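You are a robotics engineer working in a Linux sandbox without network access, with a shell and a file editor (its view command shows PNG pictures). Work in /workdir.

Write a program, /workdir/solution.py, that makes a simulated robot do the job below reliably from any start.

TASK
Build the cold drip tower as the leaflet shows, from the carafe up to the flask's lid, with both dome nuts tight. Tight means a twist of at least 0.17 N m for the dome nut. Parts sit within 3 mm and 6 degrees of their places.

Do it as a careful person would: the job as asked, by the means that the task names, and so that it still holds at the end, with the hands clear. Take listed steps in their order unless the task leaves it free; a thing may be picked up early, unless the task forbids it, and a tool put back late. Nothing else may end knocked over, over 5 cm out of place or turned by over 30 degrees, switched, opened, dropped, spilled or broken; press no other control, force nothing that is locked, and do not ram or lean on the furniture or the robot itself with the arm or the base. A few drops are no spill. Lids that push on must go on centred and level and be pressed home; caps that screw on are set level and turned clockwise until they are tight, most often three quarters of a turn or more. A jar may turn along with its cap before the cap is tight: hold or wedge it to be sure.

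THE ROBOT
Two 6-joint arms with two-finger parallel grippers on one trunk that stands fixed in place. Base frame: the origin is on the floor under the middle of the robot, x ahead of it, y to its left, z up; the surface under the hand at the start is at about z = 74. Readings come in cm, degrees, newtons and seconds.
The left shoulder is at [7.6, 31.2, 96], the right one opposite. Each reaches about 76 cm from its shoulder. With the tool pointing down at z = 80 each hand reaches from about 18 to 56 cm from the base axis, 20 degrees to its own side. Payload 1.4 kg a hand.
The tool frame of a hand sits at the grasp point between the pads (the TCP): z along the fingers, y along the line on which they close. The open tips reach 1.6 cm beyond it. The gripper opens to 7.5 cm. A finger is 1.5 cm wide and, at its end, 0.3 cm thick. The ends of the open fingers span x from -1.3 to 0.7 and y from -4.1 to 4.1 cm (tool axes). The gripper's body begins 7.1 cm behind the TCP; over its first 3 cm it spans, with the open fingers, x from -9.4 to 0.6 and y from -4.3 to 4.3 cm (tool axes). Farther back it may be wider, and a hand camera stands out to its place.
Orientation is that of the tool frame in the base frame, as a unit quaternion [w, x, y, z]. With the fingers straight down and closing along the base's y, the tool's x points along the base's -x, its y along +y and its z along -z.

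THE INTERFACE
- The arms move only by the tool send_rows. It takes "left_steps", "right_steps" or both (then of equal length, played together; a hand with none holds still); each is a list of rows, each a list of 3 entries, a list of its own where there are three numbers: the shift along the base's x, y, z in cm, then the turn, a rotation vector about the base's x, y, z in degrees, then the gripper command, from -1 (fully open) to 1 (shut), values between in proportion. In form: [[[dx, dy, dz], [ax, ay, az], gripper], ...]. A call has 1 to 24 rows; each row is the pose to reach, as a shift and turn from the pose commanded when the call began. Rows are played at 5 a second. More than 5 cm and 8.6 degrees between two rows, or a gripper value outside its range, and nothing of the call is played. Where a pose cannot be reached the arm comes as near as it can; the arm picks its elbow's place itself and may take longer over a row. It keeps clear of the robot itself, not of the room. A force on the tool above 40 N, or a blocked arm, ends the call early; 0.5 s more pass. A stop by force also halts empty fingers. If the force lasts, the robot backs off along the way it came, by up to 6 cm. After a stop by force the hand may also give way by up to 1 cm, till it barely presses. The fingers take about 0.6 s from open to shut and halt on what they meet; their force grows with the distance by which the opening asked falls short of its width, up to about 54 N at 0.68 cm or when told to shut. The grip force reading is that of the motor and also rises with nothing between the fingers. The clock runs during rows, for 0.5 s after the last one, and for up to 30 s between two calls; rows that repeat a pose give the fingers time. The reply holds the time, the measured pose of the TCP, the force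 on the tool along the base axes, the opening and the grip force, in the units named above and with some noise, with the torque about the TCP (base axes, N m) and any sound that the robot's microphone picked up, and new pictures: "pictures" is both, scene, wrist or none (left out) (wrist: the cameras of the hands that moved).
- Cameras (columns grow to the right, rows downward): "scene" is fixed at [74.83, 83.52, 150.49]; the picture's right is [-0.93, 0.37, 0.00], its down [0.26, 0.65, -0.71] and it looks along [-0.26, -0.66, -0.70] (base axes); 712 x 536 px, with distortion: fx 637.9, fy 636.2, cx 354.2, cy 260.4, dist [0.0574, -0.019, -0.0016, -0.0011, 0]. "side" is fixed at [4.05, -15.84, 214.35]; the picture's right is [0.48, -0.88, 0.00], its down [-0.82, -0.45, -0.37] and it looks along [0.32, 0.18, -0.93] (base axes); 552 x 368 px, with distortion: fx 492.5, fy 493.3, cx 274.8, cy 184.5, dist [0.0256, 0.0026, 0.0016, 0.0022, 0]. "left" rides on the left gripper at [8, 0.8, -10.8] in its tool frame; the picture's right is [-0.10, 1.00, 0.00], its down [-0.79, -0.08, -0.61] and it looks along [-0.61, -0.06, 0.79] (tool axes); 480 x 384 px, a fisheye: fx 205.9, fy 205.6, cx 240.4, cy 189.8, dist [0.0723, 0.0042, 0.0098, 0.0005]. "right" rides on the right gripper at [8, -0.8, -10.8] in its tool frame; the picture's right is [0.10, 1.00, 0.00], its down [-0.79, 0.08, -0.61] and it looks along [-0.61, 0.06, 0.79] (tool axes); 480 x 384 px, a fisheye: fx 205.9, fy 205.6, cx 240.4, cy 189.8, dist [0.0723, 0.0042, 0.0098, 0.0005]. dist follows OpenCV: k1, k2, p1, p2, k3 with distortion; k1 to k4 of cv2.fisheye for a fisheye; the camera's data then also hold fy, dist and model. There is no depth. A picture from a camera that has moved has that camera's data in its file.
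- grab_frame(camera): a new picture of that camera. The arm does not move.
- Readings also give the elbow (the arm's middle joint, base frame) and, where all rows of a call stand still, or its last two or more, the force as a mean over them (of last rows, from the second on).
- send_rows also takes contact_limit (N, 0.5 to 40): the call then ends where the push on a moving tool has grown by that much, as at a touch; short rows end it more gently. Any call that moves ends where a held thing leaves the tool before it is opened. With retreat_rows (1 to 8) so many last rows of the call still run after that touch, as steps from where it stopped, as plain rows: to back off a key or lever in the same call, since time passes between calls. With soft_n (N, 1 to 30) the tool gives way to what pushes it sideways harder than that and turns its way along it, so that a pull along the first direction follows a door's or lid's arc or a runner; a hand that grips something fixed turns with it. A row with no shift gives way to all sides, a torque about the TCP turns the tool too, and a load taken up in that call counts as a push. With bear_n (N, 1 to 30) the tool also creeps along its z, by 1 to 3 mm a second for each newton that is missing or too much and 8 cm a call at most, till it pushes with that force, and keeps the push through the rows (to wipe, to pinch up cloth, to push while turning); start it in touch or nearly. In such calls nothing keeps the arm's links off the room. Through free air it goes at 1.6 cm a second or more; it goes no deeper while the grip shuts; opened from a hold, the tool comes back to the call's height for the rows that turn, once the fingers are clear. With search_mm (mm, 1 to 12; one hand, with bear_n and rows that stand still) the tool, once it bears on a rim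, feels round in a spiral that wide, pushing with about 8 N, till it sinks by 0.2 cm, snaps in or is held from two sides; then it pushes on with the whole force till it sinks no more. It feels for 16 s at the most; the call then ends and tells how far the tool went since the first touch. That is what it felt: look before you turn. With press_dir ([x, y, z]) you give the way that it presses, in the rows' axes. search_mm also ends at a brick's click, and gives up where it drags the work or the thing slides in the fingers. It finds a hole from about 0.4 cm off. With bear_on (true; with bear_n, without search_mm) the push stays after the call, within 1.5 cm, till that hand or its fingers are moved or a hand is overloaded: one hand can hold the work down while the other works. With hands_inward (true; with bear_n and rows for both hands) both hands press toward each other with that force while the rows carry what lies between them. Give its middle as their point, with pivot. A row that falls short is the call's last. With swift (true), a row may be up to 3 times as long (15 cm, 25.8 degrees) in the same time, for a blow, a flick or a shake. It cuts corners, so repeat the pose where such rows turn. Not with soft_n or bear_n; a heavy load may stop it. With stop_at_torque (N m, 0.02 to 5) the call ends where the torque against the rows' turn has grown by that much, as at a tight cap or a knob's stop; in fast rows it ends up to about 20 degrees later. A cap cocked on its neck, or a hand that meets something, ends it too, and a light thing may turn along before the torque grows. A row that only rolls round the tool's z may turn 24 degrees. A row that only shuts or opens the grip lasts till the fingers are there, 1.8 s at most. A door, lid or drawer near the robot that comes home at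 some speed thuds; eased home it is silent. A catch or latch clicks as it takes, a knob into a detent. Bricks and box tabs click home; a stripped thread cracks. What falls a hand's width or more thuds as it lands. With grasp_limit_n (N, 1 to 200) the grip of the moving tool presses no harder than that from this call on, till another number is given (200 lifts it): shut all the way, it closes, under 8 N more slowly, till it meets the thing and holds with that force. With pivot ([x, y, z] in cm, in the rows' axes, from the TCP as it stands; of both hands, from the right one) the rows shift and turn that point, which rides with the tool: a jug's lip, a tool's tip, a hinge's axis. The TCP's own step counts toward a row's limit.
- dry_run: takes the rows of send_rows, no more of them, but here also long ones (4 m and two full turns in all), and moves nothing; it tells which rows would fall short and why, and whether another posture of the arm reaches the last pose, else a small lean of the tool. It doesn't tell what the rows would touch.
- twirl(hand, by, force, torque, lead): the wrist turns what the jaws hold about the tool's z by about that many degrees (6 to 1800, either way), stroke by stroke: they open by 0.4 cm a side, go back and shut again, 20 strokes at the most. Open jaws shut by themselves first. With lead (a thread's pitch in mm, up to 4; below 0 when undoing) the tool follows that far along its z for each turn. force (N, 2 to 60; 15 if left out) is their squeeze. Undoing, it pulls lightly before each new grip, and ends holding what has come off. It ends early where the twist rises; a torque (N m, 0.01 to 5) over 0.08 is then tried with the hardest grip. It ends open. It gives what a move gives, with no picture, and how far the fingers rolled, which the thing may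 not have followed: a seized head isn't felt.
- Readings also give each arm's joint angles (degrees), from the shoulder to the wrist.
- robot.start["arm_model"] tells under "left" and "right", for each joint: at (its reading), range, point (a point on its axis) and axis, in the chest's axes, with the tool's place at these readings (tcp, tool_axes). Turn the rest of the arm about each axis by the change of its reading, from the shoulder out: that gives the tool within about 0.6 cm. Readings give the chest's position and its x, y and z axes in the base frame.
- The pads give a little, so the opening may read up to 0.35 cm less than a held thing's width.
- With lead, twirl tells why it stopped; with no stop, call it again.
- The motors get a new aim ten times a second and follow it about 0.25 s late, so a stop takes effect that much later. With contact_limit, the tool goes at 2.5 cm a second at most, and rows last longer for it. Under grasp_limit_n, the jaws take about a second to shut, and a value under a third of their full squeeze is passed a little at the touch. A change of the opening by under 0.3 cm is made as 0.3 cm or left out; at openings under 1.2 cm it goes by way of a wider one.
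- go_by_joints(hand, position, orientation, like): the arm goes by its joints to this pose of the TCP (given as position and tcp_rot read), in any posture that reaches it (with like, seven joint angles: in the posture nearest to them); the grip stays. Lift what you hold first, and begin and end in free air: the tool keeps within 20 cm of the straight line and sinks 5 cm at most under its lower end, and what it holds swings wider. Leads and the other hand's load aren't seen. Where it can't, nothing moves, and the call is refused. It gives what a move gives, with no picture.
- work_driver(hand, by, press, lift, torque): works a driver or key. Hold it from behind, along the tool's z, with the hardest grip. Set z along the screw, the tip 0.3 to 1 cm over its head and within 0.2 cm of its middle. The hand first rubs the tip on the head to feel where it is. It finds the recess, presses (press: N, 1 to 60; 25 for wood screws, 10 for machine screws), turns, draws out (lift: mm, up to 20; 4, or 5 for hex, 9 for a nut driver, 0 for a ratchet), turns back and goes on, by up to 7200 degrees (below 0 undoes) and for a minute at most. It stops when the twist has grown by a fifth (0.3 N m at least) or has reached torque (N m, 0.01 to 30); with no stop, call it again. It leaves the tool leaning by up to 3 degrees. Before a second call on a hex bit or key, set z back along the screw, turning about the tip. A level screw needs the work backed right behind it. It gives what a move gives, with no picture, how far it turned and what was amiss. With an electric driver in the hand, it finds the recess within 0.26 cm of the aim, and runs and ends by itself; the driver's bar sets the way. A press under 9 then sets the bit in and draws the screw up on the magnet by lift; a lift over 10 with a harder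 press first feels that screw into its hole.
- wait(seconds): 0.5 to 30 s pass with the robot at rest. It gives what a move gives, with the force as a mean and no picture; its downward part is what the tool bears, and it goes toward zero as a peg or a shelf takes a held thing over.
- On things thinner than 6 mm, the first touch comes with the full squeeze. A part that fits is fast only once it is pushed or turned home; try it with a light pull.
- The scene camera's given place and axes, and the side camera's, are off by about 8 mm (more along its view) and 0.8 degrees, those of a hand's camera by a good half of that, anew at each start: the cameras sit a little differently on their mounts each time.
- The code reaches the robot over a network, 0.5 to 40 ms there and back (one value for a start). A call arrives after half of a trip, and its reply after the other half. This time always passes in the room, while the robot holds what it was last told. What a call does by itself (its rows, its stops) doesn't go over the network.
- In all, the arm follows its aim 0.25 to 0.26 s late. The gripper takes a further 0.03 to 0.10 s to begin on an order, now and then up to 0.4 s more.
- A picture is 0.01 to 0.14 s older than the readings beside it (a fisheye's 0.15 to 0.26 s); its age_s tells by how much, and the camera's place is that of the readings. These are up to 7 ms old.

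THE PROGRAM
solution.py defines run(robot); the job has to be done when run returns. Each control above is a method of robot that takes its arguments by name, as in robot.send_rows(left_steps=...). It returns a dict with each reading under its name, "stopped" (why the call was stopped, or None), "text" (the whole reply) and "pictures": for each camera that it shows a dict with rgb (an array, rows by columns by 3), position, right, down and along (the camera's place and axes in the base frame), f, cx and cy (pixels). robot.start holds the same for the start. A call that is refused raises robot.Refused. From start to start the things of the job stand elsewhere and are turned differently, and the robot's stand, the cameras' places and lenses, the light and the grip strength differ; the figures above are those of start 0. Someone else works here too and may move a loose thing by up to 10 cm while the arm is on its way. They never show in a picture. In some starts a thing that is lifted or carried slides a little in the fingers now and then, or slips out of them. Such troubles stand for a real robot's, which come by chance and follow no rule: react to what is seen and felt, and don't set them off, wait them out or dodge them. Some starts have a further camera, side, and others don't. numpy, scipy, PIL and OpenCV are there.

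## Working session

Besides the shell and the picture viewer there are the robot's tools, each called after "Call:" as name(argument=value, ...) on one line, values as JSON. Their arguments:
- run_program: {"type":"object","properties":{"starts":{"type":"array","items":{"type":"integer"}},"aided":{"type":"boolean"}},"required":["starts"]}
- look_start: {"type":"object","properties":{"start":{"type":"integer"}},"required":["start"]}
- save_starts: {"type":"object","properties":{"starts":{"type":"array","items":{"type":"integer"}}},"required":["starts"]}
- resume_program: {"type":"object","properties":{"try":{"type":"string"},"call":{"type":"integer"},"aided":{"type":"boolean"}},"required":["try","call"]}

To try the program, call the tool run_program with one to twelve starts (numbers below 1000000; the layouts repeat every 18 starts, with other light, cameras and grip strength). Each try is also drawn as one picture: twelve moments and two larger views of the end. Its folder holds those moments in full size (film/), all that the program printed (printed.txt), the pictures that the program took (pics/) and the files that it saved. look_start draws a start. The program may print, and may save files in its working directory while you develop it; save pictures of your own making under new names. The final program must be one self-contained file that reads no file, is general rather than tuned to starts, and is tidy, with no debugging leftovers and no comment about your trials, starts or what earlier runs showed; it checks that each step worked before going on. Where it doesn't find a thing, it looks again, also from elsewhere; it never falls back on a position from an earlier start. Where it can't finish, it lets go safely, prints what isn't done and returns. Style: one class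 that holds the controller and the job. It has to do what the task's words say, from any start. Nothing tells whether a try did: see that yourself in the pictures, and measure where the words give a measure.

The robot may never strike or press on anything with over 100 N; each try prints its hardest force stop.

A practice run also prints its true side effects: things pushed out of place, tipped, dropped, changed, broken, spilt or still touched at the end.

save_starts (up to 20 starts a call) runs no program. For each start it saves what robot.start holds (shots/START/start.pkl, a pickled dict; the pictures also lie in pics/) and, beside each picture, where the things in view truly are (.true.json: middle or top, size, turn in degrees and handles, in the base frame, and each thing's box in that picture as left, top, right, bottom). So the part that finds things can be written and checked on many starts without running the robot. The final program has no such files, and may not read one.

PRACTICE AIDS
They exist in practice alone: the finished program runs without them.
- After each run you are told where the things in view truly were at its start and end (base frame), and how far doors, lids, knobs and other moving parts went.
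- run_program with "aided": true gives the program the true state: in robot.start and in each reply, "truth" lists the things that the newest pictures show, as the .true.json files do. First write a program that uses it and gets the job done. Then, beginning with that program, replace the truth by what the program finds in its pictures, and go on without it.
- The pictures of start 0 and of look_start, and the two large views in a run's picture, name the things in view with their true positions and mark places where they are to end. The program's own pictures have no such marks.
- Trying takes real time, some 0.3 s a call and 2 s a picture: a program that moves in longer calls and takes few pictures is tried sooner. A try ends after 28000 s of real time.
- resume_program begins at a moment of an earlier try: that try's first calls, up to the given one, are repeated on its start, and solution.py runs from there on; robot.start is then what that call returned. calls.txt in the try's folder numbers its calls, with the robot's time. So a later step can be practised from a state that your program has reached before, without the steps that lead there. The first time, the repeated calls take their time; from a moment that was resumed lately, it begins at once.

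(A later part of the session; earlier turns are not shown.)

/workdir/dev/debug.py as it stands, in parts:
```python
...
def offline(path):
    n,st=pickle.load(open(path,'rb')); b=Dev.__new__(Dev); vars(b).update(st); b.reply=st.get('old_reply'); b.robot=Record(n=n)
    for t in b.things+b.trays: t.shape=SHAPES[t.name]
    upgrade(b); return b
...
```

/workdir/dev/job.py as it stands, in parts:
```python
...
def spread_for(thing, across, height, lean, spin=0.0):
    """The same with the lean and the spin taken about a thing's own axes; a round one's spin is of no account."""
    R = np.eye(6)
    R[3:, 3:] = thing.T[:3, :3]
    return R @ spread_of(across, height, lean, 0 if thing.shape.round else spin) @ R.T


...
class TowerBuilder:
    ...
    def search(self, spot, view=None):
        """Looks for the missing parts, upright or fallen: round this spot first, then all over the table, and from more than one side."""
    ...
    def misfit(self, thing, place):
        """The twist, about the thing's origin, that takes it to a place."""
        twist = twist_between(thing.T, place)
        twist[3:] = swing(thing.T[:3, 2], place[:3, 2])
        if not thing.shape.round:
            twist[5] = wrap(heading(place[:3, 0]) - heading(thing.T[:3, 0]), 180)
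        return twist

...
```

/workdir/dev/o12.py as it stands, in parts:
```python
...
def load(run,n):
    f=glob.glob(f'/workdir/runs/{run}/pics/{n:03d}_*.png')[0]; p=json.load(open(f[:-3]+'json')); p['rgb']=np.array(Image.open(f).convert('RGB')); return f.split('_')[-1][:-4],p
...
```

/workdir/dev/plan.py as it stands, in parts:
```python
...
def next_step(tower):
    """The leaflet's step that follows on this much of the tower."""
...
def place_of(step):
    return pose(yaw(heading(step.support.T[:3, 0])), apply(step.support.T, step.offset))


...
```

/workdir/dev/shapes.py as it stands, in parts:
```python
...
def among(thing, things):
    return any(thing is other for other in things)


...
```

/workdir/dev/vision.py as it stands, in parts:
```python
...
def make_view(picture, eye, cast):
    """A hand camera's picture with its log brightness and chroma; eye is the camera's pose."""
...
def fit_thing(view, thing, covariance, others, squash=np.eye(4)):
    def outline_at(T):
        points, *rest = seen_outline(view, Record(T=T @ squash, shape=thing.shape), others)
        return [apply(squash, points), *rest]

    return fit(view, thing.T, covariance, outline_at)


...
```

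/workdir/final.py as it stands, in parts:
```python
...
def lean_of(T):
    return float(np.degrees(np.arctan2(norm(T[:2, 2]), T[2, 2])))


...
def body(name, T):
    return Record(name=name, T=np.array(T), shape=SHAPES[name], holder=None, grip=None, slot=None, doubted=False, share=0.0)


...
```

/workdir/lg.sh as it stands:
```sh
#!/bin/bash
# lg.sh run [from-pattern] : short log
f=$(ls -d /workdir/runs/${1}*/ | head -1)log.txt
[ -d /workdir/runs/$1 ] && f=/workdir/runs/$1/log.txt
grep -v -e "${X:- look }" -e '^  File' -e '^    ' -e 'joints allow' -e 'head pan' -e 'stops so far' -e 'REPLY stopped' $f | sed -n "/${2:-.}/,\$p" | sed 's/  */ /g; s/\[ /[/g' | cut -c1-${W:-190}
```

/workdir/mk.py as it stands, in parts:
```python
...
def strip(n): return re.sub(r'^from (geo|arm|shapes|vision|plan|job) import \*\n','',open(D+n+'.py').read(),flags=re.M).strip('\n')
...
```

```bash
cd /workdir; ./lg.sh 063_start210 | awk 'NR>283' | grep -v stroke | head -70 | cut -c1-220; ls runs/063_start210 | grep -v '^f[0-9]' ; cat runs/063_start210/printed.txt | tail -20
```

```text
[755 1099s] TROUBLE RuntimeError('the nut does not get tight') screw:2392 < screw:2792 < add_part:2439 < add_part:2815 < noted:2776
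[755 1099s] == saved t1
[755 1099s] pick nut left az -55 tilt 41 worst 2.7 [46.2 2.3 100.33]
[766 1114s] CUT stopped in row 6 (left hand): the held thing left the tool; the commanded pose is now the measured one
[766 1114s] TROUBLE RuntimeError('stopped in row 6 (left hand): the held thing left the tool; the commanded pose is now the measured one') drive:1866 < follow:1871 < glide:1875 < pick:2060 <
[766 1114s] == saved t2
[766 1114s] LOST nut [46.01 1.91 104.78] gap 0.0
[767 1115s] FIND AGAIN nut [46.01 1.91 100.44]
[770 1118s] TRUTH elsewhere nut [45.9, 2.5, 101.6] tilt 0 yaw 94.0
[770 1118s] f274 find l ['nut'] 
[772 1122s] f275 find l ['nut'] nut:0.76/0.9/25 nut err[-7.58 6.6 -24.34] lean 91.3/0
[772 1122s] FIND AGAIN nut [39.14 8.24 77.29]
[774 1127s] f276 find l ['nut'] 
[776 1129s] f277 find l ['nut'] 
[778 1134s] f278 find l ['nut'] 
[780 1138s] f279 find r ['nut'] 
[782 1142s] f280 find l ['nut'] 
[784 1145s] f281 find l ['nut'] 
[786 1151s] f282 find l ['nut'] 
[788 1155s] f283 find r ['nut'] nut:0.81/0.5/37 nut err[1.23 -8.12 -24.3 ] lean 90.4/0
[788 1155s] FIND AGAIN nut [45.94 -5.62 77.31]
[790 1159s] pick nut right az 64 tilt 36 worst 1.3 [28.69 -31.63 74.36]
[800 1172s] gap 2.33 grip moved [-0.05 -0.07 -0.13 -0.07 0.01 -0.15]
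[800 1172s] seat nut
[806 1185s] miss [0.97 0.78 -4.19 -0.29 -0.42 0. ] true [-1.27 -0.91 4.23] 0 F [-1.7, -2.0, -2.4] lag [0.02 0.14 0.14] gap 2.33
[809 1187s] miss [0.12 0.09 -2.37 0.22 -0.65 0. ] true [-0.37 -0.2 2.43] 0 F [2.1, 1.9, 2.0] lag [0.06 0.09 0.29] gap 2.33
[812 1188s] miss [-0.06 -0.04 -2.36 -0.46 -0.15 0. ] true [-0.17 -0.01 2.33] 1 F [-3.5, -2.2, -1.9] lag [0.02 -0. -0.04] gap 2.33
[815 1190s] miss [-0.06 -0.04 -2.38 -0.51 0.68 0. ] true [-0.27 -0.01 2.33] 2 F [5.1, 3.6, 5.7] lag [0.01 -0.05 -0.72] gap 2.33
[818 1191s] miss [-0.09 -0.01 -2.36 -0.68 0.8 0. ] true [-0.27 -0.01 2.33] 3 F [-2.7, -1.9, 1.7] lag [-0.01 -0.03 -1.41] gap 2.33
[821 1193s] miss [-0.09 -0.02 -2.37 -0.51 0.87 0. ] true [-0.27 -0.01 2.33] 3 F [-0.5, -1.3, 6.2] lag [-0.06 -0.06 -2.19] gap 2.33
[824 1195s] miss [-0.78 -0.65 -2.23 7.83 -5.53 0. ] true [0.33 0.49 2.23] 19 F [-1.3, -0.5, 7.9] lag [-0.68 -0.56 -3.69] gap 2.29
[824 1195s] wiggle (3.0, 0.25)
[827 1200s] miss [-0.86 -0.7 -2.26 -0.6 0.94 0. ] true [0.33 0.49 2.23] 19 F [0.0, 0.0, 4.7] lag [-1.74 -1.45 -4.42] gap 2.29
[827 1200s] wiggle (4.5, 0.4)
[830 1204s] miss [-0.89 -0.72 -2.25 -0.64 1.01 0. ] true [0.33 0.49 2.23] 20 F [-1.1, -1.0, 8.1] lag [-2.04 -1.71 -5.44] gap 2.29
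[833 1206s] miss [-0.17 -0.09 0.03 -2.35 2.76 0. ] true [-0.17 -0.01 0.03] 0 F [2.1, 2.1, 1.4] lag [-0.3 -0.24 -0.25] gap 2.29
[836 1208s] miss [-0.1 0.03 -0.02 2.08 0.24 -0. ] true [-0.17 -0.01 0.03] 0 F [-1.1, -0.9, -2.6] lag [0.17 0.15 0.41] gap 2.29
[839 1210s] miss [-0.12 -0.01 0.01 -0.41 -0.62 0. ] true [-0.17 -0.01 0.03] 0 F [-0.8, 0.2, -1.9] lag [0.17 -0.03 0.69] gap 2.29
[842 1212s] miss [-0.1 -0.03 0.01 0.08 -0.88 0. ] true [-0.17 -0.01 0.03] 0 F [-1.9, -1.0, -2.7] lag [0.17 0.07 0.45] gap 2.29
[845 1213s] miss [-0.08 -0.03 0. 1.23 -0.61 0. ] true [-0.17 -0.01 0.03] 0 F [1.8, 0.8, 0.5] lag [0.1 0.15 0.45] gap 2.29
[848 1214s] miss [-0.1 -0.02 0.02 0.3 -1.06 0. ] true [-0.17 -0.01 0.03] 0 F [0.8, 1.7, 1.3] lag [0.05 0.04 0.8 ] gap 2.29
[853 1224s] TRUTH elsewhere nut [37.5, 1.7, 95.5] tilt 98 yaw 98.0
[865 1242s] TRUTH elsewhere nut [37.6, 1.7, 95.5] tilt 98 yaw 98.0
[943 1361s] TRUTH elsewhere nut [37.5, 1.6, 95.5] tilt 90 yaw 90.0
[966 1396s] tight
[966 1396s] let go
[969 1397s] check nut:1.00/0.8/26 err[0.26 -0.32 -0.01] lean 2.1/0
[969 1397s] miss [-0.12 0.02 0.04 -2.11 -0.09 0. ] true [-0.17 -0.02 0.03] 0 F [0.4, 1.2, 0.7] lag [-0.13 -0.02 0.09] gap 3.84
[969 1397s] == saved 10
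[969 1397s] pick nut right az 6 tilt 45 worst 0.6 [45.74 -4.38 77.24]
[982 1435s] TROUBLE RuntimeError('the fingers missed the nut') close_on:2049 < pick:2058 < pick:2764 < fetch:2173 < add_part:2431 < add_part:2815 < noted:2776
[982 1435s] == saved t3
[982 1435s] FIND AGAIN nut [46.92 -3.37 75.89]
[984 1438s] TRUTH elsewhere nut [37.5, 1.7, 95.6] tilt 90 yaw 90.0
[984 1438s] pick nut right az 10 tilt 42 worst 0.5 [47.31 -3.55 75.96]
[989 1452s] TROUBLE RuntimeError('the nut has moved') close_on:2038 < pick:2058 < pick:2764 < fetch:2173 < add_part:2431 < add_part:2815 < noted:2776
[989 1452s] == saved t4
[989 1452s] FIND AGAIN nut [47.57 -3.35 75.57]
[991 1456s] TROUBLE RuntimeError('no hand can take the nut to its place') fetch:2182 < add_part:2431 < add_part:2815 < noted:2776
[991 1456s] == saved t5
[991 1456s] FIND AGAIN nut [47.75 -3.39 75.61]
[994 1462s] TROUBLE RuntimeError('no hand can take the nut to its place') fetch:2182 < add_part:2431 < add_part:2815 < noted:2776
[994 1462s] == saved t6
[994 1462s] FIND AGAIN nut [47.73 -3.43 75.61]
[997 1467s] pick nut right az 16 tilt 20 worst 0.3 [47.72 -3.38 75.64]
[1000 1477s] TROUBLE RuntimeError('the nut is not where it was') close_on:2034 < pick:2058 < pick:2764 < fetch:2173 < add_part:2431 < add_part:2815 < noted:2776
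[1000 1477s] == saved t7
[1000 1477s] FIND AGAIN nut [47.71 -3.38 75.64]
[1002 1481s] TRUTH elsewhere nut [37.5, 1.8, 95.5] tilt 90 yaw 91.0
[1002 1481s] TROUBLE RuntimeError('no hand can take the nut to its place') fetch:2182 < add_part:2431 < add_part:2815 < noted:2776
calls.txt
film
film.png
final.json
log.txt
pics
printed.txt
solution.py
state_0.pkl
state_1.pkl
state_10.pkl
state_2.pkl
state_3.pkl
state_4.pkl
state_5.pkl
state_6.pkl
state_7.pkl
state_8.pkl
state_9.pkl
state_survey.pkl
state_t1.pkl
state_t2.pkl
state_t3.pkl
state_t4.pkl
state_t5.pkl
state_t6.pkl
state_t7.pkl
state_t8.pkl
state_t9.pkl
Setback: the nut does not get tight
Setback: stopped in row 6 (left hand): the held thing left the tool; the commanded pose is now the measured one
Setback: the fingers missed the nut
Setback: the nut has moved
Setback: no hand can take the nut to its place
Setback: no hand can take the nut to its place
Setback: the nut is not where it was
Setback: no hand can take the nut to its place
Setback: the nut is not where it was
Stopped: the nut is not where it was. Not done: nut, valve, seal, flask, lid
parts 10 wall 4223 cpu 252
```

```bash
cd /workdir; cat > dev/tq.py <<'E'
import sys,re,glob
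for d in sorted(sum([glob.glob(f'/workdir/runs/{a}*/log.txt') for a in sys.argv[1:]],[])):
    cur=[];side=''
    for l in open(d):
        m=re.search(r'pick nut (\w+)',l)
        if m: side=m.group(1)[0]
        m=re.search(r'stroke az (-?\d+) tq \[(.*?)\] F \[(.*?)\] gap (\S+) grip (\S+) h (\S+) (.*)',l)
        if m:
            y=m.group(7).strip('()\n').split(', ')
            cur.append((float(m.group(2).split(',')[2]),float(m.group(5)),y[-1],float(m.group(6)),float(m.group(4))))
        elif cur and ('s] tight' in l or 'TROUBLE' in l):
            idle=[c[0] for c in cur if c[1]<30]; hard=[c for c in cur if c[1]>=30]
            import numpy as np
            # strokes from the last one in which the yaw changed by over 20
            k=len(hard)-1
            while k>0 and (hard[k][2]==hard[-1][2] or hard[k][2]!='None' and hard[-1][2]!='None' and abs(float(hard[k][2])-float(hard[-1][2]))<4): k-=1
            print(d.split('/')[3][4:],side,'OK ' if 'tight' in l and 'TROUBLE' not in l else 'BAD','idle %.2f'%np.median(idle or [0]),'grip %.0f'%(hard[-1][1] if hard else 0),'n',len(hard),'h %.2f'%cur[-1][3],'gap',cur[-1][4],'| free max %.2f'%max([c[0] for c in hard[:max(k-4,0)]] or [0]),'|',' '.join('%.0f'%(100*c[0]) for c in hard[max(k-4,0):][:26]),'|',' '.join('%.0f'%(100*c[0]) for c in hard[-4:]))
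            cur=[]
E
python3 dev/tq.py 063 059
```

```text
start121 l OK  idle 0.03 grip 50 n 33 h 0.02 gap 2.28 | free max 0.08 | 17 26 25 10 25 31 20 14 25 29 24 21 19 28 24 21 29 33 | 24 21 29 33
start121 r OK  idle 0.04 grip 50 n 19 h 0.04 gap 2.25 | free max 0.07 | -2 6 8 9 3 14 40 33 | 3 14 40 33
start123 l OK  idle 0.04 grip 52 n 29 h -0.03 gap 2.27 | free max 0.10 | 12 33 18 25 43 18 20 23 48 31 | 20 23 48 31
start123 r OK  idle 0.04 grip 52 n 23 h -0.02 gap 2.27 | free max 0.09 | -3 2 5 5 7 14 49 34 | 7 14 49 34
start125 l OK  idle 0.03 grip 60 n 22 h -0.03 gap 2.24 | free max 0.08 | 5 0 3 2 12 45 48 | 2 12 45 48
start125 r OK  idle 0.03 grip 60 n 18 h 0.02 gap 2.24 | free max 0.08 | 2 10 1 7 7 32 27 | 7 7 32 27
start126 r OK  idle 0.03 grip 54 n 21 h 0.02 gap 2.27 | free max 0.08 | 6 10 7 25 18 56 | 7 25 18 56
start126 l OK  idle 0.03 grip 54 n 21 h 0.01 gap 2.3 | free max 0.11 | 18 25 20 25 29 30 | 20 25 29 30
start127 l OK  idle 0.04 grip 54 n 34 h -0.18 gap 2.28 | free max 0.11 | 4 8 9 10 5 33 56 | 10 5 33 56
start127 r OK  idle 0.04 grip 53 n 30 h -0.10 gap 2.28 | free max 0.08 | 1 5 6 7 7 27 28 | 7 7 27 28
start129 l OK  idle 0.03 grip 55 n 24 h 0.01 gap 2.26 | free max 0.11 | 5 4 8 1 -1 1 20 36 40 | 1 20 36 40
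start129 r OK  idle 0.04 grip 55 n 20 h 0.02 gap 2.26 | free max 0.11 | 3 6 9 2 7 23 20 39 27 | 23 20 39 27
start131 l OK  idle 0.02 grip 56 n 30 h -0.08 gap 2.29 | free max 0.10 | 5 7 3 6 -4 26 39 | 6 -4 26 39
start131 r OK  idle 0.05 grip 56 n 53 h -0.04 gap 2.29 | free max 0.11 | 9 25 20 9 20 33 18 10 22 23 33 9 27 23 20 9 22 22 20 13 26 25 28 9 23 29 | 21 15 30 34
start133 l OK  idle 0.03 grip 50 n 19 h 0.04 gap 2.23 | free max 0.08 | 3 6 6 5 6 25 35 36 | 6 25 35 36
start133 r OK  idle 0.04 grip 51 n 20 h -0.03 gap 2.28 | free max 0.07 | -3 4 0 7 7 15 26 34 37 | 15 26 34 37
start134 l OK  idle 0.03 grip 53 n 25 h -0.06 gap 2.29 | free max 0.09 | 13 28 15 22 43 43 | 15 22 43 43
start134 r OK  idle 0.01 grip 53 n 22 h -0.01 gap 2.29 | free max 0.06 | 5 -2 5 0 4 34 29 | 0 4 34 29
start135 l OK  idle 0.04 grip 57 n 30 h -0.06 gap 2.25 | free max 0.10 | 4 21 28 3 17 30 43 | 3 17 30 43
start137 l OK  idle 0.04 grip 54 n 24 h 0.00 gap 2.28 | free max 0.11 | 2 6 4 4 2 14 44 30 | 2 14 44 30
start1010 l OK  idle 0.05 grip 50 n 30 h -0.08 gap 2.28 | free max 0.10 | 3 14 18 24 16 36 35 | 24 16 36 35
start1010 r OK  idle 0.01 grip 51 n 14 h 0.03 gap 2.28 | free max 0.08 | 6 8 7 0 12 29 29 | 0 12 29 29
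start200 l BAD idle 0.04 grip 51 n 120 h -0.10 gap 2.25 | free max 0.11 | 9 15 35 8 22 14 16 17 26 20 15 13 26 17 12 9 20 12 15 10 14 15 15 12 18 22 | 19 25 5 10
start200 l OK  idle 0.00 grip 51 n 54 h -0.10 gap 2.29 | free max 0.00 | 25 27 25 9 23 24 13 12 27 16 22 13 31 21 12 8 38 21 12 6 21 24 15 3 19 25 | 17 5 28 29
start200 r OK  idle 0.02 grip 51 n 14 h 0.05 gap 2.25 | free max 0.04 | -3 -1 6 6 18 36 36 | 6 18 36 36
start201 l OK  idle 0.04 grip 55 n 20 h 0.00 gap 2.26 | free max 0.11 | 4 7 3 0 -4 10 8 32 33 | 10 8 32 33
start201 r OK  idle 0.03 grip 55 n 29 h 0.01 gap 2.27 | free max 0.08 | 21 12 17 17 30 25 18 25 28 23 22 13 29 29 | 22 13 29 29
start202 l OK  idle 0.03 grip 55 n 26 h -0.06 gap 2.22 | free max 0.08 | 0 2 0 15 52 13 30 | 15 52 13 30
start202 r OK  idle 0.02 grip 55 n 22 h -0.00 gap 2.29 | free max 0.11 | 23 31 24 12 15 49 27 | 12 15 49 27
start203 l OK  idle 0.06 grip 56 n 31 h -0.12 gap 2.23 | free max 0.09 | 7 25 28 22 14 27 50 61 | 14 27 50 61
start203 l OK  idle 0.04 grip 56 n 24 h 0.03 gap 2.26 | free max 0.09 | 0 5 8 -2 10 9 18 42 40 | 9 18 42 40
start204 l OK  idle 0.03 grip 60 n 26 h -0.03 gap 2.27 | free max 0.12 | 3 2 4 2 14 52 43 | 2 14 52 43
start204 r OK  idle 0.03 grip 60 n 18 h 0.02 gap 2.24 | free max 0.10 | 0 7 3 4 1 27 54 | 4 1 27 54
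start206 l OK  idle 0.04 grip 54 n 30 h -0.10 gap 2.28 | free max 0.09 | 3 5 6 1 16 34 42 | 1 16 34 42
start206 r OK  idle 0.02 grip 52 n 22 h -0.02 gap 2.28 | free max 0.05 | 4 4 1 3 7 38 36 | 3 7 38 36
start208 r OK  idle 0.03 grip 51 n 20 h 0.03 gap 2.27 | free max 0.08 | -1 8 4 5 15 12 17 39 32 | 12 17 39 32
start208 l OK  idle 0.06 grip 51 n 22 h 0.00 gap 2.27 | free max 0.10 | 8 4 8 4 3 41 38 | 4 3 41 38
start210 l BAD idle 0.05 grip 59 n 136 h -0.11 gap 2.26 | free max 0.10 | 4 8 0 32 1 16 16 11 8 8 17 11 6 9 12 10 4 2 11 10 4 7 15 9 4 9 | 24 19 17 23
start210 r OK  idle 0.00 grip 60 n 57 h -0.02 gap 2.23 | free max 0.00 | 9 15 9 14 12 9 20 23 12 23 14 6 22 18 13 15 17 4 13 13 7 21 21 15 21 16 | 10 21 44 34
start212 r OK  idle 0.04 grip 58 n 21 h -0.10 gap 2.24 | free max 0.11 | 8 5 8 23 23 42 25 32 | 23 42 25 32
start212 r OK  idle 0.03 grip 58 n 26 h 0.06 gap 2.28 | free max 0.09 | 7 2 7 7 8 53 44 | 7 8 53 44
start214 l OK  idle 0.04 grip 58 n 26 h 0.02 gap 2.29 | free max 0.09 | 21 25 35 26 22 35 39 | 26 22 35 39
start214 r OK  idle 0.05 grip 58 n 22 h 0.01 gap 2.26 | free max 0.08 | 3 2 12 36 26 45 | 12 36 26 45
```

```bash
cd /workdir/dev; cat > /tmp/a.py <<'E'
import sys; sys.path.insert(0,'/workdir/dev')
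from debug import *
for f in ['063_start210/state_t1','063_start200/state_t1']:
    b=offline(f'/workdir/runs/{f}.pkl')
    step=next_step(b.tower); print(f,step.name,step.short,step.leeway)
    for t in b.things:
        if t.name=='nut': print(b.misfit(t,place_of(step)),t.doubted,t.holder,among(t,b.tower))
E
python3 /tmp/a.py; grep -n "def turning_pose" -A12 plan.py; grep -n "def widest_stroke" -A22 plan.py; grep -n "'nut'" plan.py shapes.py | cut -c1-220; grep -n "^FINGERTIP" *.py
```

```text
063_start210/state_t1 nut 0.65 0.3
[-0.17 -0.1   0.11  2.41 -5.47  0.  ] False None False
[17.33 33.84 26.08  0.07 -0.09  0.  ] False None False
063_start200/state_t1 nut 0.65 0.3
[23.09 37.08 25.99 -0.03  0.06  0.  ] False None False
[-0.23 -0.15  0.1   1.92 -3.99  0.  ] False None False
502:def turning_pose(place, azimuth, tilt):
503-    return pose(yaw(azimuth), place[:3, 3]) @ grasp_frame(HANDLING['nut'], HANDLING['nut'].heights[0], tilt)
504-
505-
506-def swing_poses(side, place, begin, end):
507-    """The poses by which a hand swings round a nut from one (azimuth, tilt) to another, paced by its fastest joint."""
508-    way = np.linspace(begin, end, 25)
509-    joints = [posture(side, reachable(side, turning_pose(place, *pair), 1)) for pair in way]
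510-    paces = [np.abs(b.angles - a.angles).max() if a and b else 0 for a, b in zip(joints, joints[1:])]
511-    travel = np.cumsum([0, *np.maximum(paces, norm(way[1] - way[0]) + 1e-6)])
512-    marks = travel[-1] * easing(1 + int(travel[-1] / 13))
513-    return [turning_pose(place, *(np.interp(mark, travel, column) for column in way.T)) for mark in marks]
514-
524:def widest_stroke(side, place, scene):
525-    """The tilt at which the hand can swing farthest round a nut, and the azimuths at which that swing begins and ends."""
526-    bearing, strokes = heading(place[:3, 3] - SHOULDERS[side]), [Record(tilt=36, first=0, last=0, span=0)]
527-    for tilt, bias in itertools.product((36, 44, 52, 28), (0, 30, -30)):
528-        ends = [free_swing(side, place, tilt, bearing + np.arange(bias, sign * 71, sign * 5), scene) for sign in (1, -1)]
529-        strokes += [Record(tilt=tilt, first=ends[0][-1], last=ends[1][-1], span=int(ends[0][-1] - ends[1][-1]))] if ends[0] else []
530-    return max(strokes, key=lambda stroke: stroke.span)
531-
532-
533-def pressing_pose(side, point, gap, force, scene):
534-    """The best pose of the tool in which its fingertips can bear down on a point with this force, and its comfort."""
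535-    def comfort(T):
536-        free = ease(side, [(T, gap), (raised(T, 2.5), gap)], scene)
537-        joints = free > 0 and posture(side, leaning_on(side, T, -force * UP))
538-        return min(free, joints.margin / (2 * MARGIN_NEEDED), 1.5) if joints else -9.0
539-
540-    bearing = heading(point - SHOULDERS[side])
541-    T = max((fingertips_at(point, bearing + swerve, tilt) for tilt in range(24, 56, 5) for swerve in (0, 15, -15)), key=comfort)
542-    return comfort(T), T
543-
544-
545-def sides_for(step, scene):
546-    """The hands that can finish a step once they have the part."""
plan.py:226:           ('nut', 'base', 1, SLEEVE_TOP + 12.9), ('nut', 'base', -1, SLEEVE_TOP + 12.9), ('valve', 'shelf', 0, -0.97),
plan.py:503:    return pose(yaw(azimuth), place[:3, 3]) @ grasp_frame(HANDLING['nut'], HANDLING['nut'].heights[0], tilt)
plan.py:519:        return ease(side, [(raised(turning_pose(place, azimuth, tilt), h), HANDLING['nut'].opened) for h in (0.3, 0.9)], scene) > 1.3
plan.py:547:    if step.name != 'nut':
plan.py:565:        if thing.name == 'nut':
final_060.py:1005:FINGERTIP = np.array([0.65, 0, 1.62])
plan.py:229:FINGERTIP = np.array([0.65, 0, 1.62])
plan_050.py:202:FINGERTIP = np.array([0.65, 0, 1.62])
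plan_051.py:202:FINGERTIP = np.array([0.65, 0, 1.62])
plan_055.py:217:FINGERTIP = np.array([0.65, 0, 1.62])
plan_059.py:223:FINGERTIP = np.array([0.65, 0, 1.62])
plan_060.py:229:FINGERTIP = np.array([0.65, 0, 1.62])
plan_pre60.py:228:FINGERTIP = np.array([0.65, 0, 1.62])
plan_v2.py:171:FINGERTIP = np.array([0.65, 0, 1.62])
plan_v3.py:172:FINGERTIP = np.array([0.65, 0, 1.62])
plan_v4.py:182:FINGERTIP = np.array([0.65, 0, 1.62])
plan_v5.py:182:FINGERTIP = np.array([0.65, 0, 1.62])
```

```bash
cd /workdir/dev; python3 show.py 063_start210 all 0 272 273 274 275; grep -n "f27[1-5]" ../runs/063_start210/log.txt | cut -c1-220
```

```text
577:[758 1104s]   f271 look l shel:0.89/0.9/188 shel:0.97/0.7/39 base:1.00/0.9/10 spac:0.90/0.9/60 nut:0.75/0.9/70 err[ 0.24 -0.32 -0.06] lean 5.7/0
578:[761 1106s]   f272 look l shel:0.88/0.9/191 shel:0.93/0.6/51 base:-? spac:0.96/1.0/71 nut:0.88/0.9/68 err[ 0.25 -0.34 -0.06] lean 6.0/0
584:[770 1118s]   f273 look l shel:0.86/0.9/165 shel:0.81/0.9/85 base:0.84/0.7/118 spac:0.93/0.9/43 
586:[770 1118s]   f274 find l ['nut']  
587:[772 1122s]   f274 look l shel:0.90/0.8/47 base:0.85/0.6/84 flas:0.87/0.6/75 lid:0.74/1.0/89 
588:[772 1122s]   f275 find l ['nut'] nut:0.76/0.9/25 nut err[ -7.58   6.6  -24.34] lean 91.3/0
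590:[774 1127s]   f275 look l shel:0.98/0.9/23 shel:0.87/0.9/88 base:0.90/0.8/106 spac:0.97/0.9/39 
```

View /workdir/v/s.png

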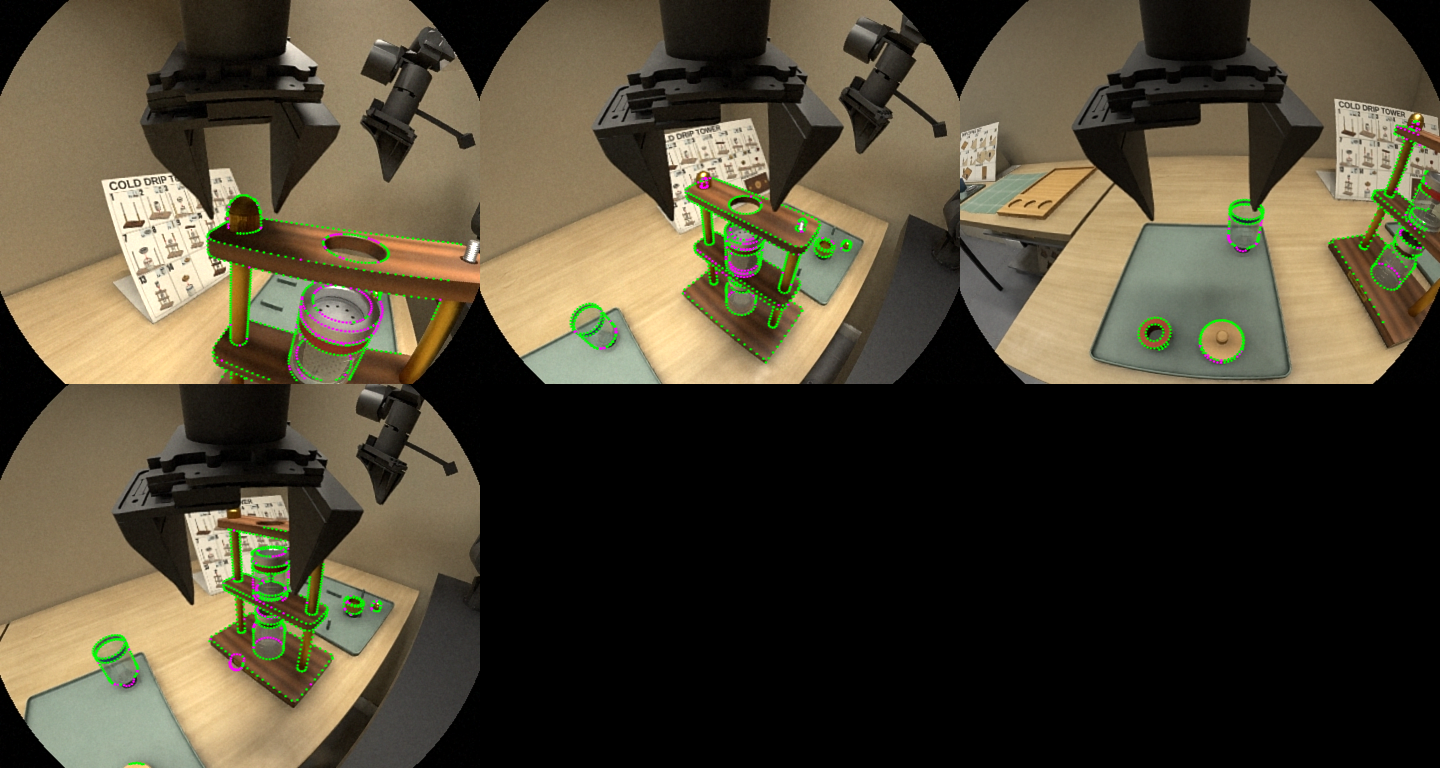

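```bash
cd /workdir/dev; grep -n "^def " dv.py | head -20; cat > /tmp/a.py <<'E'
import sys; sys.path.insert(0,'/workdir/dev')
from debug import *
b=offline('/workdir/runs/063_start210/state_t2.pkl')
r=pickle.load(open('/workdir/runs/063_start210/f273.pkl','rb'))
view=make_view(r['pic'],r['eye'],r['cast']); view.side=r['cam']
nut=[body(n,T) for n,T,h in r['things'] if n=='nut' and T[2,3]>90][0]
others=[body(n,T) for n,T,h in r['things'] if n!='tray' and not(n=='nut' and T[2,3]>90)]
step=next_step(b.tower)
print(nut.T[:3,3],lean_of(nut.T),place_of(step)[:3,3])
for T in (nut.T,place_of(step)):
  for w in ((0.8,0.8,10,5),(0.3,0.4,2,0)):
    f=fit_thing(view,body('nut',T),spread_for(nut,*w),others)
    print(w,f and (f.share,f.count,f.T[:3,3],lean_of(f.T)))
E
python3 /tmp/a.py; sed -n 1,341p vision.py | grep -n "^def "
```

```text
8:def read_pose(r,h):
10:def nominal_mount(h):
14:def truth_bodies(truth):
21:def frame_view(f,mount=None,cast=(0,0)):
26:def hand_body(v): return Record(name='hand',T=v.eye@inverse(v.mount),shape=hand_shape(v.hand,round(v.gap,1)))
27:def start_frames(s):
35:def overlay(v,bodies,sc=2,gain=None,others=None,crop=None,flip=False):
49:def locate_cam(v,B,sp=np.array([.35,.35,.35,3,3,3])):
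64:def upright(v,T,half,zc,n=440,gamma=.7):
74:def patch(v,b,half,zc,n=440,others=(),dots=True):
83:def find_mount(f):
85:def mounts(s): return {f['cam']:find_mount(f)[0] for f in start_frames(s)}
86:def located(sel=lambda run,i,s:True,cast=None):
92:def cast_of(run,s,h):
9:def camera_pose(picture):
14:def make_view(picture, eye, cast):
23:def pixels(view, points):
31:def sample(image, uv):
36:def in_picture(view, uv, border=3):
43:def table_chroma(view):
50:def crosses(solid, eye, ends):
73:def hidden(eye, points, things, glass=False):
90:def solid_edges(solid, eye, step):
130:def outline_of(view, thing, spacing=3.0):
150:def joined(outlines):
154:def carried(T, outline):
158:def project(view, T, outline):
168:def veiled(view, thing, points):
173:def seen_outline(view, thing, others, spacing=3.0):
183:def twist_rate(edges, origin):
188:def likeness(tone, colours):
195:def edge_score(view, inside, outside, colours):
202:def search(view, edges, rate, count=1500):
223:def find_edges(view, edges, reach):
243:def fit(view, start, covariance, outline_at):
280:def fit_thing(view, thing, covariance, others, squash=np.eye(4)):
288:def fit_mount(view, mount, gap):
295:def covered(view, things):
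309:def scan(view, name, rests, cells, step, mask):Traceback (most recent call last):
  File "/tmp/a.py", line 6, in <module>
    nut=[body(n,T) for n,T,h in r['things'] if n=='nut' and T[2,3]>90][0]
        ~~~~~~~~~~~~~~~~~~~~~~~~~~~~~~~~~~~~~~~~~~~~~~~~~~~~~~~~~~~~~~^^^
IndexError: list index out of range
```

```bash
cd /workdir/dev; cat > /tmp/a.py <<'E'
import sys; sys.path.insert(0,'/workdir/dev')
from debug import *
b=offline('/workdir/runs/063_start210/state_t2.pkl')
for k in (272,273,274,275):
    r=pickle.load(open(f'/workdir/runs/063_start210/f{k}.pkl','rb'))
    print(k,r['tag'],r['call'],[(n,T[:3,3].round(2),round(lean_of(T))) for n,T,h in r['things'] if n=='nut'])
E
python3 /tmp/a.py; sed -n 578,600p ../runs/063_start210/log.txt | cut -c1-200; sed -n 195,341p vision.py
```

```text
272 look 761 [('nut', array([ 46.03,   2.02, 100.37]), 6), ('nut', array([ 28.69, -31.64,  74.36]), 0)]
273 look 770 [('nut', array([ 28.69, -31.63,  74.36]), 0)]
274 look 772 [('nut', array([ 28.69, -31.63,  74.36]), 0)]
275 look 774 [('nut', array([ 28.7 , -31.64,  74.36]), 0), ('nut', array([39.14,  8.24, 77.29]), 91)]
[761 1106s]   f272 look l shel:0.88/0.9/191 shel:0.93/0.6/51 base:-? spac:0.96/1.0/71 nut:0.88/0.9/68 err[ 0.25 -0.34 -0.06] lean 6.0/0
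[766 1114s] CUT stopped in row 6 (left hand): the held thing left the tool; the commanded pose is now the measured one
[766 1114s] TROUBLE RuntimeError('stopped in row 6 (left hand): the held thing left the tool; the commanded pose is now the measured one') drive:1866 < follow:1871 < glide:1875 < pick:2060 < pick:2764
[766 1114s] == saved t2
[766 1114s] LOST nut [ 46.01   1.91 104.78] gap 0.0
[767 1115s] FIND AGAIN nut [ 46.01   1.91 100.44]
[770 1118s]   f273 look l shel:0.86/0.9/165 shel:0.81/0.9/85 base:0.84/0.7/118 spac:0.93/0.9/43 
[770 1118s] TRUTH elsewhere nut [45.9, 2.5, 101.6] tilt 0 yaw 94.0
[770 1118s]   f274 find l ['nut']  
[772 1122s]   f274 look l shel:0.90/0.8/47 base:0.85/0.6/84 flas:0.87/0.6/75 lid:0.74/1.0/89 
[772 1122s]   f275 find l ['nut'] nut:0.76/0.9/25 nut err[ -7.58   6.6  -24.34] lean 91.3/0
[772 1122s] FIND AGAIN nut [39.14  8.24 77.29]
[774 1127s]   f275 look l shel:0.98/0.9/23 shel:0.87/0.9/88 base:0.90/0.8/106 spac:0.97/0.9/39 
[774 1127s]   f276 find l ['nut']  
[776 1129s]   f276 look l shel:-? shel:0.81/0.8/93 base:0.91/0.8/118 spac:0.95/0.9/38 
[776 1129s]   f277 find l ['nut']  
[778 1134s]   f277 look l shel:0.83/0.8/46 base:0.85/0.7/76 flas:0.88/0.7/74 lid:0.81/1.0/89 
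[778 1134s]   f278 find l ['nut']  
[780 1138s]   f278 look r shel:0.68/0.8/103 base:0.76/0.9/145 shel:0.82/0.9/79 spac:1.00/0.9/48 
[780 1138s]   f279 find r ['nut']  
[782 1142s]   f279 look l shel:0.90/0.9/110 shel:0.87/0.9/90 base:0.92/0.9/122 spac:0.93/0.9/56 
[782 1142s]   f280 find l ['nut']  
[784 1145s]   f280 look l shel:0.88/0.9/54 shel:0.80/0.9/83 base:0.87/0.8/101 spac:0.92/0.9/40 
def edge_score(view, inside, outside, colours):
    inner, outer = sample(view.tone, inside), sample(view.tone, outside)
    step = (inner - outer) ** 2
    contrast = step[..., 0] + 5 * (step[..., 1] + step[..., 2])
    return contrast / (contrast + 0.04) * (0.15 + 0.85 * likeness(inner, colours)) * (1 - 0.4 * likeness(outer, colours))


def search(view, edges, rate, count=1500):
    """The mix of the rate's columns, each about one at the most, that lays the edges best on the picture."""
    pick = np.linspace(0, len(edges.uv) - 1, min(len(edges.uv), 140)).astype(int)
    uv, normal, colours, weights, rate = (a[pick].astype(np.float32) for a in (edges.uv, edges.normal, edges.colours, edges.weights, rate))
    width = float(np.sqrt((rate ** 2).sum((1, 2)).mean()))
    random = np.random.default_rng(0)
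    best = np.zeros((1, 6), np.float32)
    for scale, keep in ((1.15, 30), (0.4, 12), (0.16, 5), (0.06, 1)):
        trials = np.repeat(best, count // len(best), 0)
        trials = np.vstack([best, trials + scale * random.standard_normal(trials.shape)]).astype(np.float32)
        moved = uv + (trials @ rate.reshape(-1, 6).T).reshape(len(trials), -1, 2)
        reach = normal * float(np.clip(0.25 * width * scale, 1.3, 3.5))
        score = edge_score(view, moved - reach, moved + reach, colours)
        score = (score * in_picture(view, moved)) @ weights / weights.sum() - 0.003 * (trials ** 2).sum(1)
        best = trials[np.argsort(-score)[:keep]]
        count = max(count // 2, 200)
        if width * scale < 1.5:
            break
    return best[0]


def find_edges(view, edges, reach):
    """How far along its normal the picture shows each edge, and how clearly."""
    steps = np.arange(-reach - 1, reach + 1.01, 0.5)
    line = edges.uv[:, None] + steps[:, None] * edges.normal[:, None]
    side = edges.normal[:, None, ::-1] * [0.8, -0.8]
    profile = (sample(view.rgb, line - side) + sample(view.rgb, line) + sample(view.rgb, line + side)) / 3
    slope = profile[:, 2:] - profile[:, :-2]
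    grey = slope.mean(2, keepdims=True)
    slope = np.sqrt(grey[..., 0] ** 2 + 4 * ((slope - grey) ** 2).mean(2))
    strength = slope / (0.5 * profile[:, 1:-1].mean(2) + 25)
    middle = steps[2:-2]
    peak = (slope[:, 1:-1] >= slope[:, :-2]) & (slope[:, 1:-1] > slope[:, 2:])
    fits = 0.3 + 0.7 * likeness(sample(view.tone, line[:, 2:-2] - 1.5 * edges.normal[:, None]), edges.colours[:, None])
    clear = strength[:, 1:-1] ** 2 / (strength[:, 1:-1] ** 2 + 0.01) * fits * peak
    index = np.argmax(clear * np.exp(-0.5 * (middle / (0.8 * reach)) ** 2), 1)
    rows = np.arange(len(index))
    a, b, c = (slope[rows, index + i] for i in range(3))
    return middle[index] + 0.25 * np.clip((a - c) / np.minimum(a - 2 * b + c, -1e-6), -1, 1), clear[rows, index]


def fit(view, start, covariance, outline_at):
    """Lays an outline on the picture, beginning at a pose whose twist has this covariance.

    Gives the pose, the share of the edges that were found, and the picture's evidence on the twist in information form;
    None where too little of the outline is in view."""
    outline = outline_at(start)
    if outline[4].sum() < 10:
        return None
    covariance = covariance + 1e-8 * np.eye(6)
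    root = np.linalg.cholesky(covariance)
    edges = project(view, start, outline)
    twist = root @ search(view, edges, twist_rate(edges, start[:3, 3]) @ root)
    prior = np.zeros((7, 7))
    prior[:6, :6], prior[6, 6] = np.linalg.inv(covariance), EDGE_BIAS ** -2
    estimate = np.append(twist, 0.0)
    for reach, renew in ((3, True), (2.5, False), (2, True), (1.5, False)):
        T = twisted(start, estimate[:6])
        outline = outline_at(T) if renew else outline
        if outline[4].sum() < 10:
            return None
        edges = project(view, T, outline)
        offset, clear = find_edges(view, edges, reach)
        rows = np.c_[np.einsum('ni,nij->nj', edges.normal, twist_rate(edges, T[:3, 3])), np.ones(len(offset))]
        offset = offset + rows[:, :6] @ estimate[:6]
        for width in (reach, reach / 2, max(reach / 3, 0.7)):
            weight = clear * np.sqrt(edges.weights) / (1 + ((offset - rows @ estimate) / width) ** 2) ** 2
            weight *= min(1.0, EDGES_THAT_COUNT / (weight.sum() + 1e-9)) / EDGE_NOISE ** 2
            information, evidence = (rows.T * weight) @ rows, (rows.T * weight) @ offset
            estimate = np.linalg.solve(information + prior, evidence)
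    found = (np.abs(offset - rows @ estimate) < 0.8) * np.minimum(clear / 0.4, 1)
    link = information[:6, 6] / (information[6, 6] + prior[6, 6])
    tint = likeness(sample(view.tone, np.stack([edges.uv - depth * edges.normal for depth in (1.5, 3.5)])), edges.colours).max(0)
    return Record(T=twisted(start, estimate[:6]), count=edges.weights.sum(), share=np.average(found, weights=edges.weights),
                  tint=np.average(tint, weights=edges.weights), extent=norm(edges.uv.std(0)),
                  information=information[:6, :6] - np.outer(link, information[6, :6]), evidence=evidence[:6] - link * evidence[6])


def fit_thing(view, thing, covariance, others, squash=np.eye(4)):
    def outline_at(T):
        points, *rest = seen_outline(view, Record(T=T @ squash, shape=thing.shape), others)
        return [apply(squash, points), *rest]

    return fit(view, thing.T, covariance, outline_at)


def fit_mount(view, mount, gap):
    """Where the camera truly sits on the hand, from the outline of the fingers."""
    spread = lever(-mount[:3, 3]) @ np.diag([0.4, 0.4, 0.45, 0.3, 0.3, 0.3])
    result = fit(varied(view, eye=mount), np.eye(4), spread @ spread.T, lambda T: finger_outline(gap))
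    return inverse(result.T) @ mount


def covered(view, things):
    """A mask of the picture's border and of what these things fill in it, but for low plates, on which something may lie."""
    grid = np.dstack(np.meshgrid(np.arange(view.rgb.shape[1]), np.arange(view.rgb.shape[0])))
    mask = (~in_picture(view, grid)).astype(np.uint8)
    for thing in things:
        for solid in thing.shape.solids:
            points = apply(thing.T, solid.skin)
            points = points[unit(points - view.eye[:3, 3]) @ view.eye[:3, 2] > 0.2]
            if (solid.opaque and solid.kind != 'band' and len(points) > 3
                    and (thing.shape.round or points[:, 2].max() > TABLE + BASE_TOP + 0.3)):
                cv2.fillConvexPoly(mask, cv2.convexHull(pixels(view, points).round().astype(np.int32)), 1)
    return mask


def scan(view, name, rests, cells, step, mask):
    """Tries a shape in each of these resting poses at each cell of the table. Gives the best distinct poses with their scores."""
    shape, foot, scored = SHAPES[name], view.eye[:3, 3] * [1, 1, 0], []
    cells = cells[sample(mask, pixels(view, cells + UP)[None])[0] == 0] if shape.size < 8 else cells
    cells = cells[(unit(cells - view.eye[:3, 3]) @ view.eye[:3, 2] > 0.4) & (np.linalg.norm(cells - view.eye[:3, 3], axis=1) < 75)]
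    if not len(cells):
        return []
    radial = unit((cells - foot) * [1, 1, 0])
    frames = np.stack([radial, np.cross(UP, radial), 0 * radial + UP], 1).astype(np.float32)
    distance = np.linalg.norm((cells - foot)[:, :2], axis=1)
    rings = (np.arctan2(distance, view.eye[2, 3] - TABLE) / 0.2).astype(int)
    for ring, rest in itertools.product(np.unique(rings), rests):
        chosen = np.flatnonzero(rings == ring)
        model = Record(T=shifted(rest, foot + [distance[chosen].mean(), 0, TABLE]), shape=shape)
        outline = outline_of(view, model)
        points = apply(model.T, outline[0])
        index = np.flatnonzero(~hidden(view.eye[:3, 3], points, [model]) & ~veiled(view, model, points) & (outline[4] > 0.5))
        if len(index) < 8:
            continue
        points, _, outward, colours, _ = (column[index[np.linspace(0, len(index) - 1, 40).astype(int)]] for column in outline)
        inside, outside = (pixels(view, apply(rest, points + sign * 0.55 * step * outward) @ frames[chosen] + cells[chosen, None])
                           for sign in (-1, 1))
        open_ = (sample(mask, inside) | sample(mask, outside)) == 0
        score = (edge_score(view, inside, outside, colours) * open_).sum(1) / (0.7 * open_.sum(1) + 12)
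        scored += [(score[k], pose(frames[chosen[k]].T, cells[chosen[k]]) @ rest, rest) for k in np.argsort(-score)[:40]]
    best = []
    for score, T, rest in sorted(scored, key=lambda pair: -pair[0]):
        if all(norm(apply(T, shape.middle) - apply(other, shape.middle)) > 2.5 * step or T[:3, 2] @ other[:3, 2] < 0.7
               for _, other, _ in best):
            best.append((score, T, rest))
            if len(best) == (10 if len(rests) < 30 else 20):
                break
    return best
```

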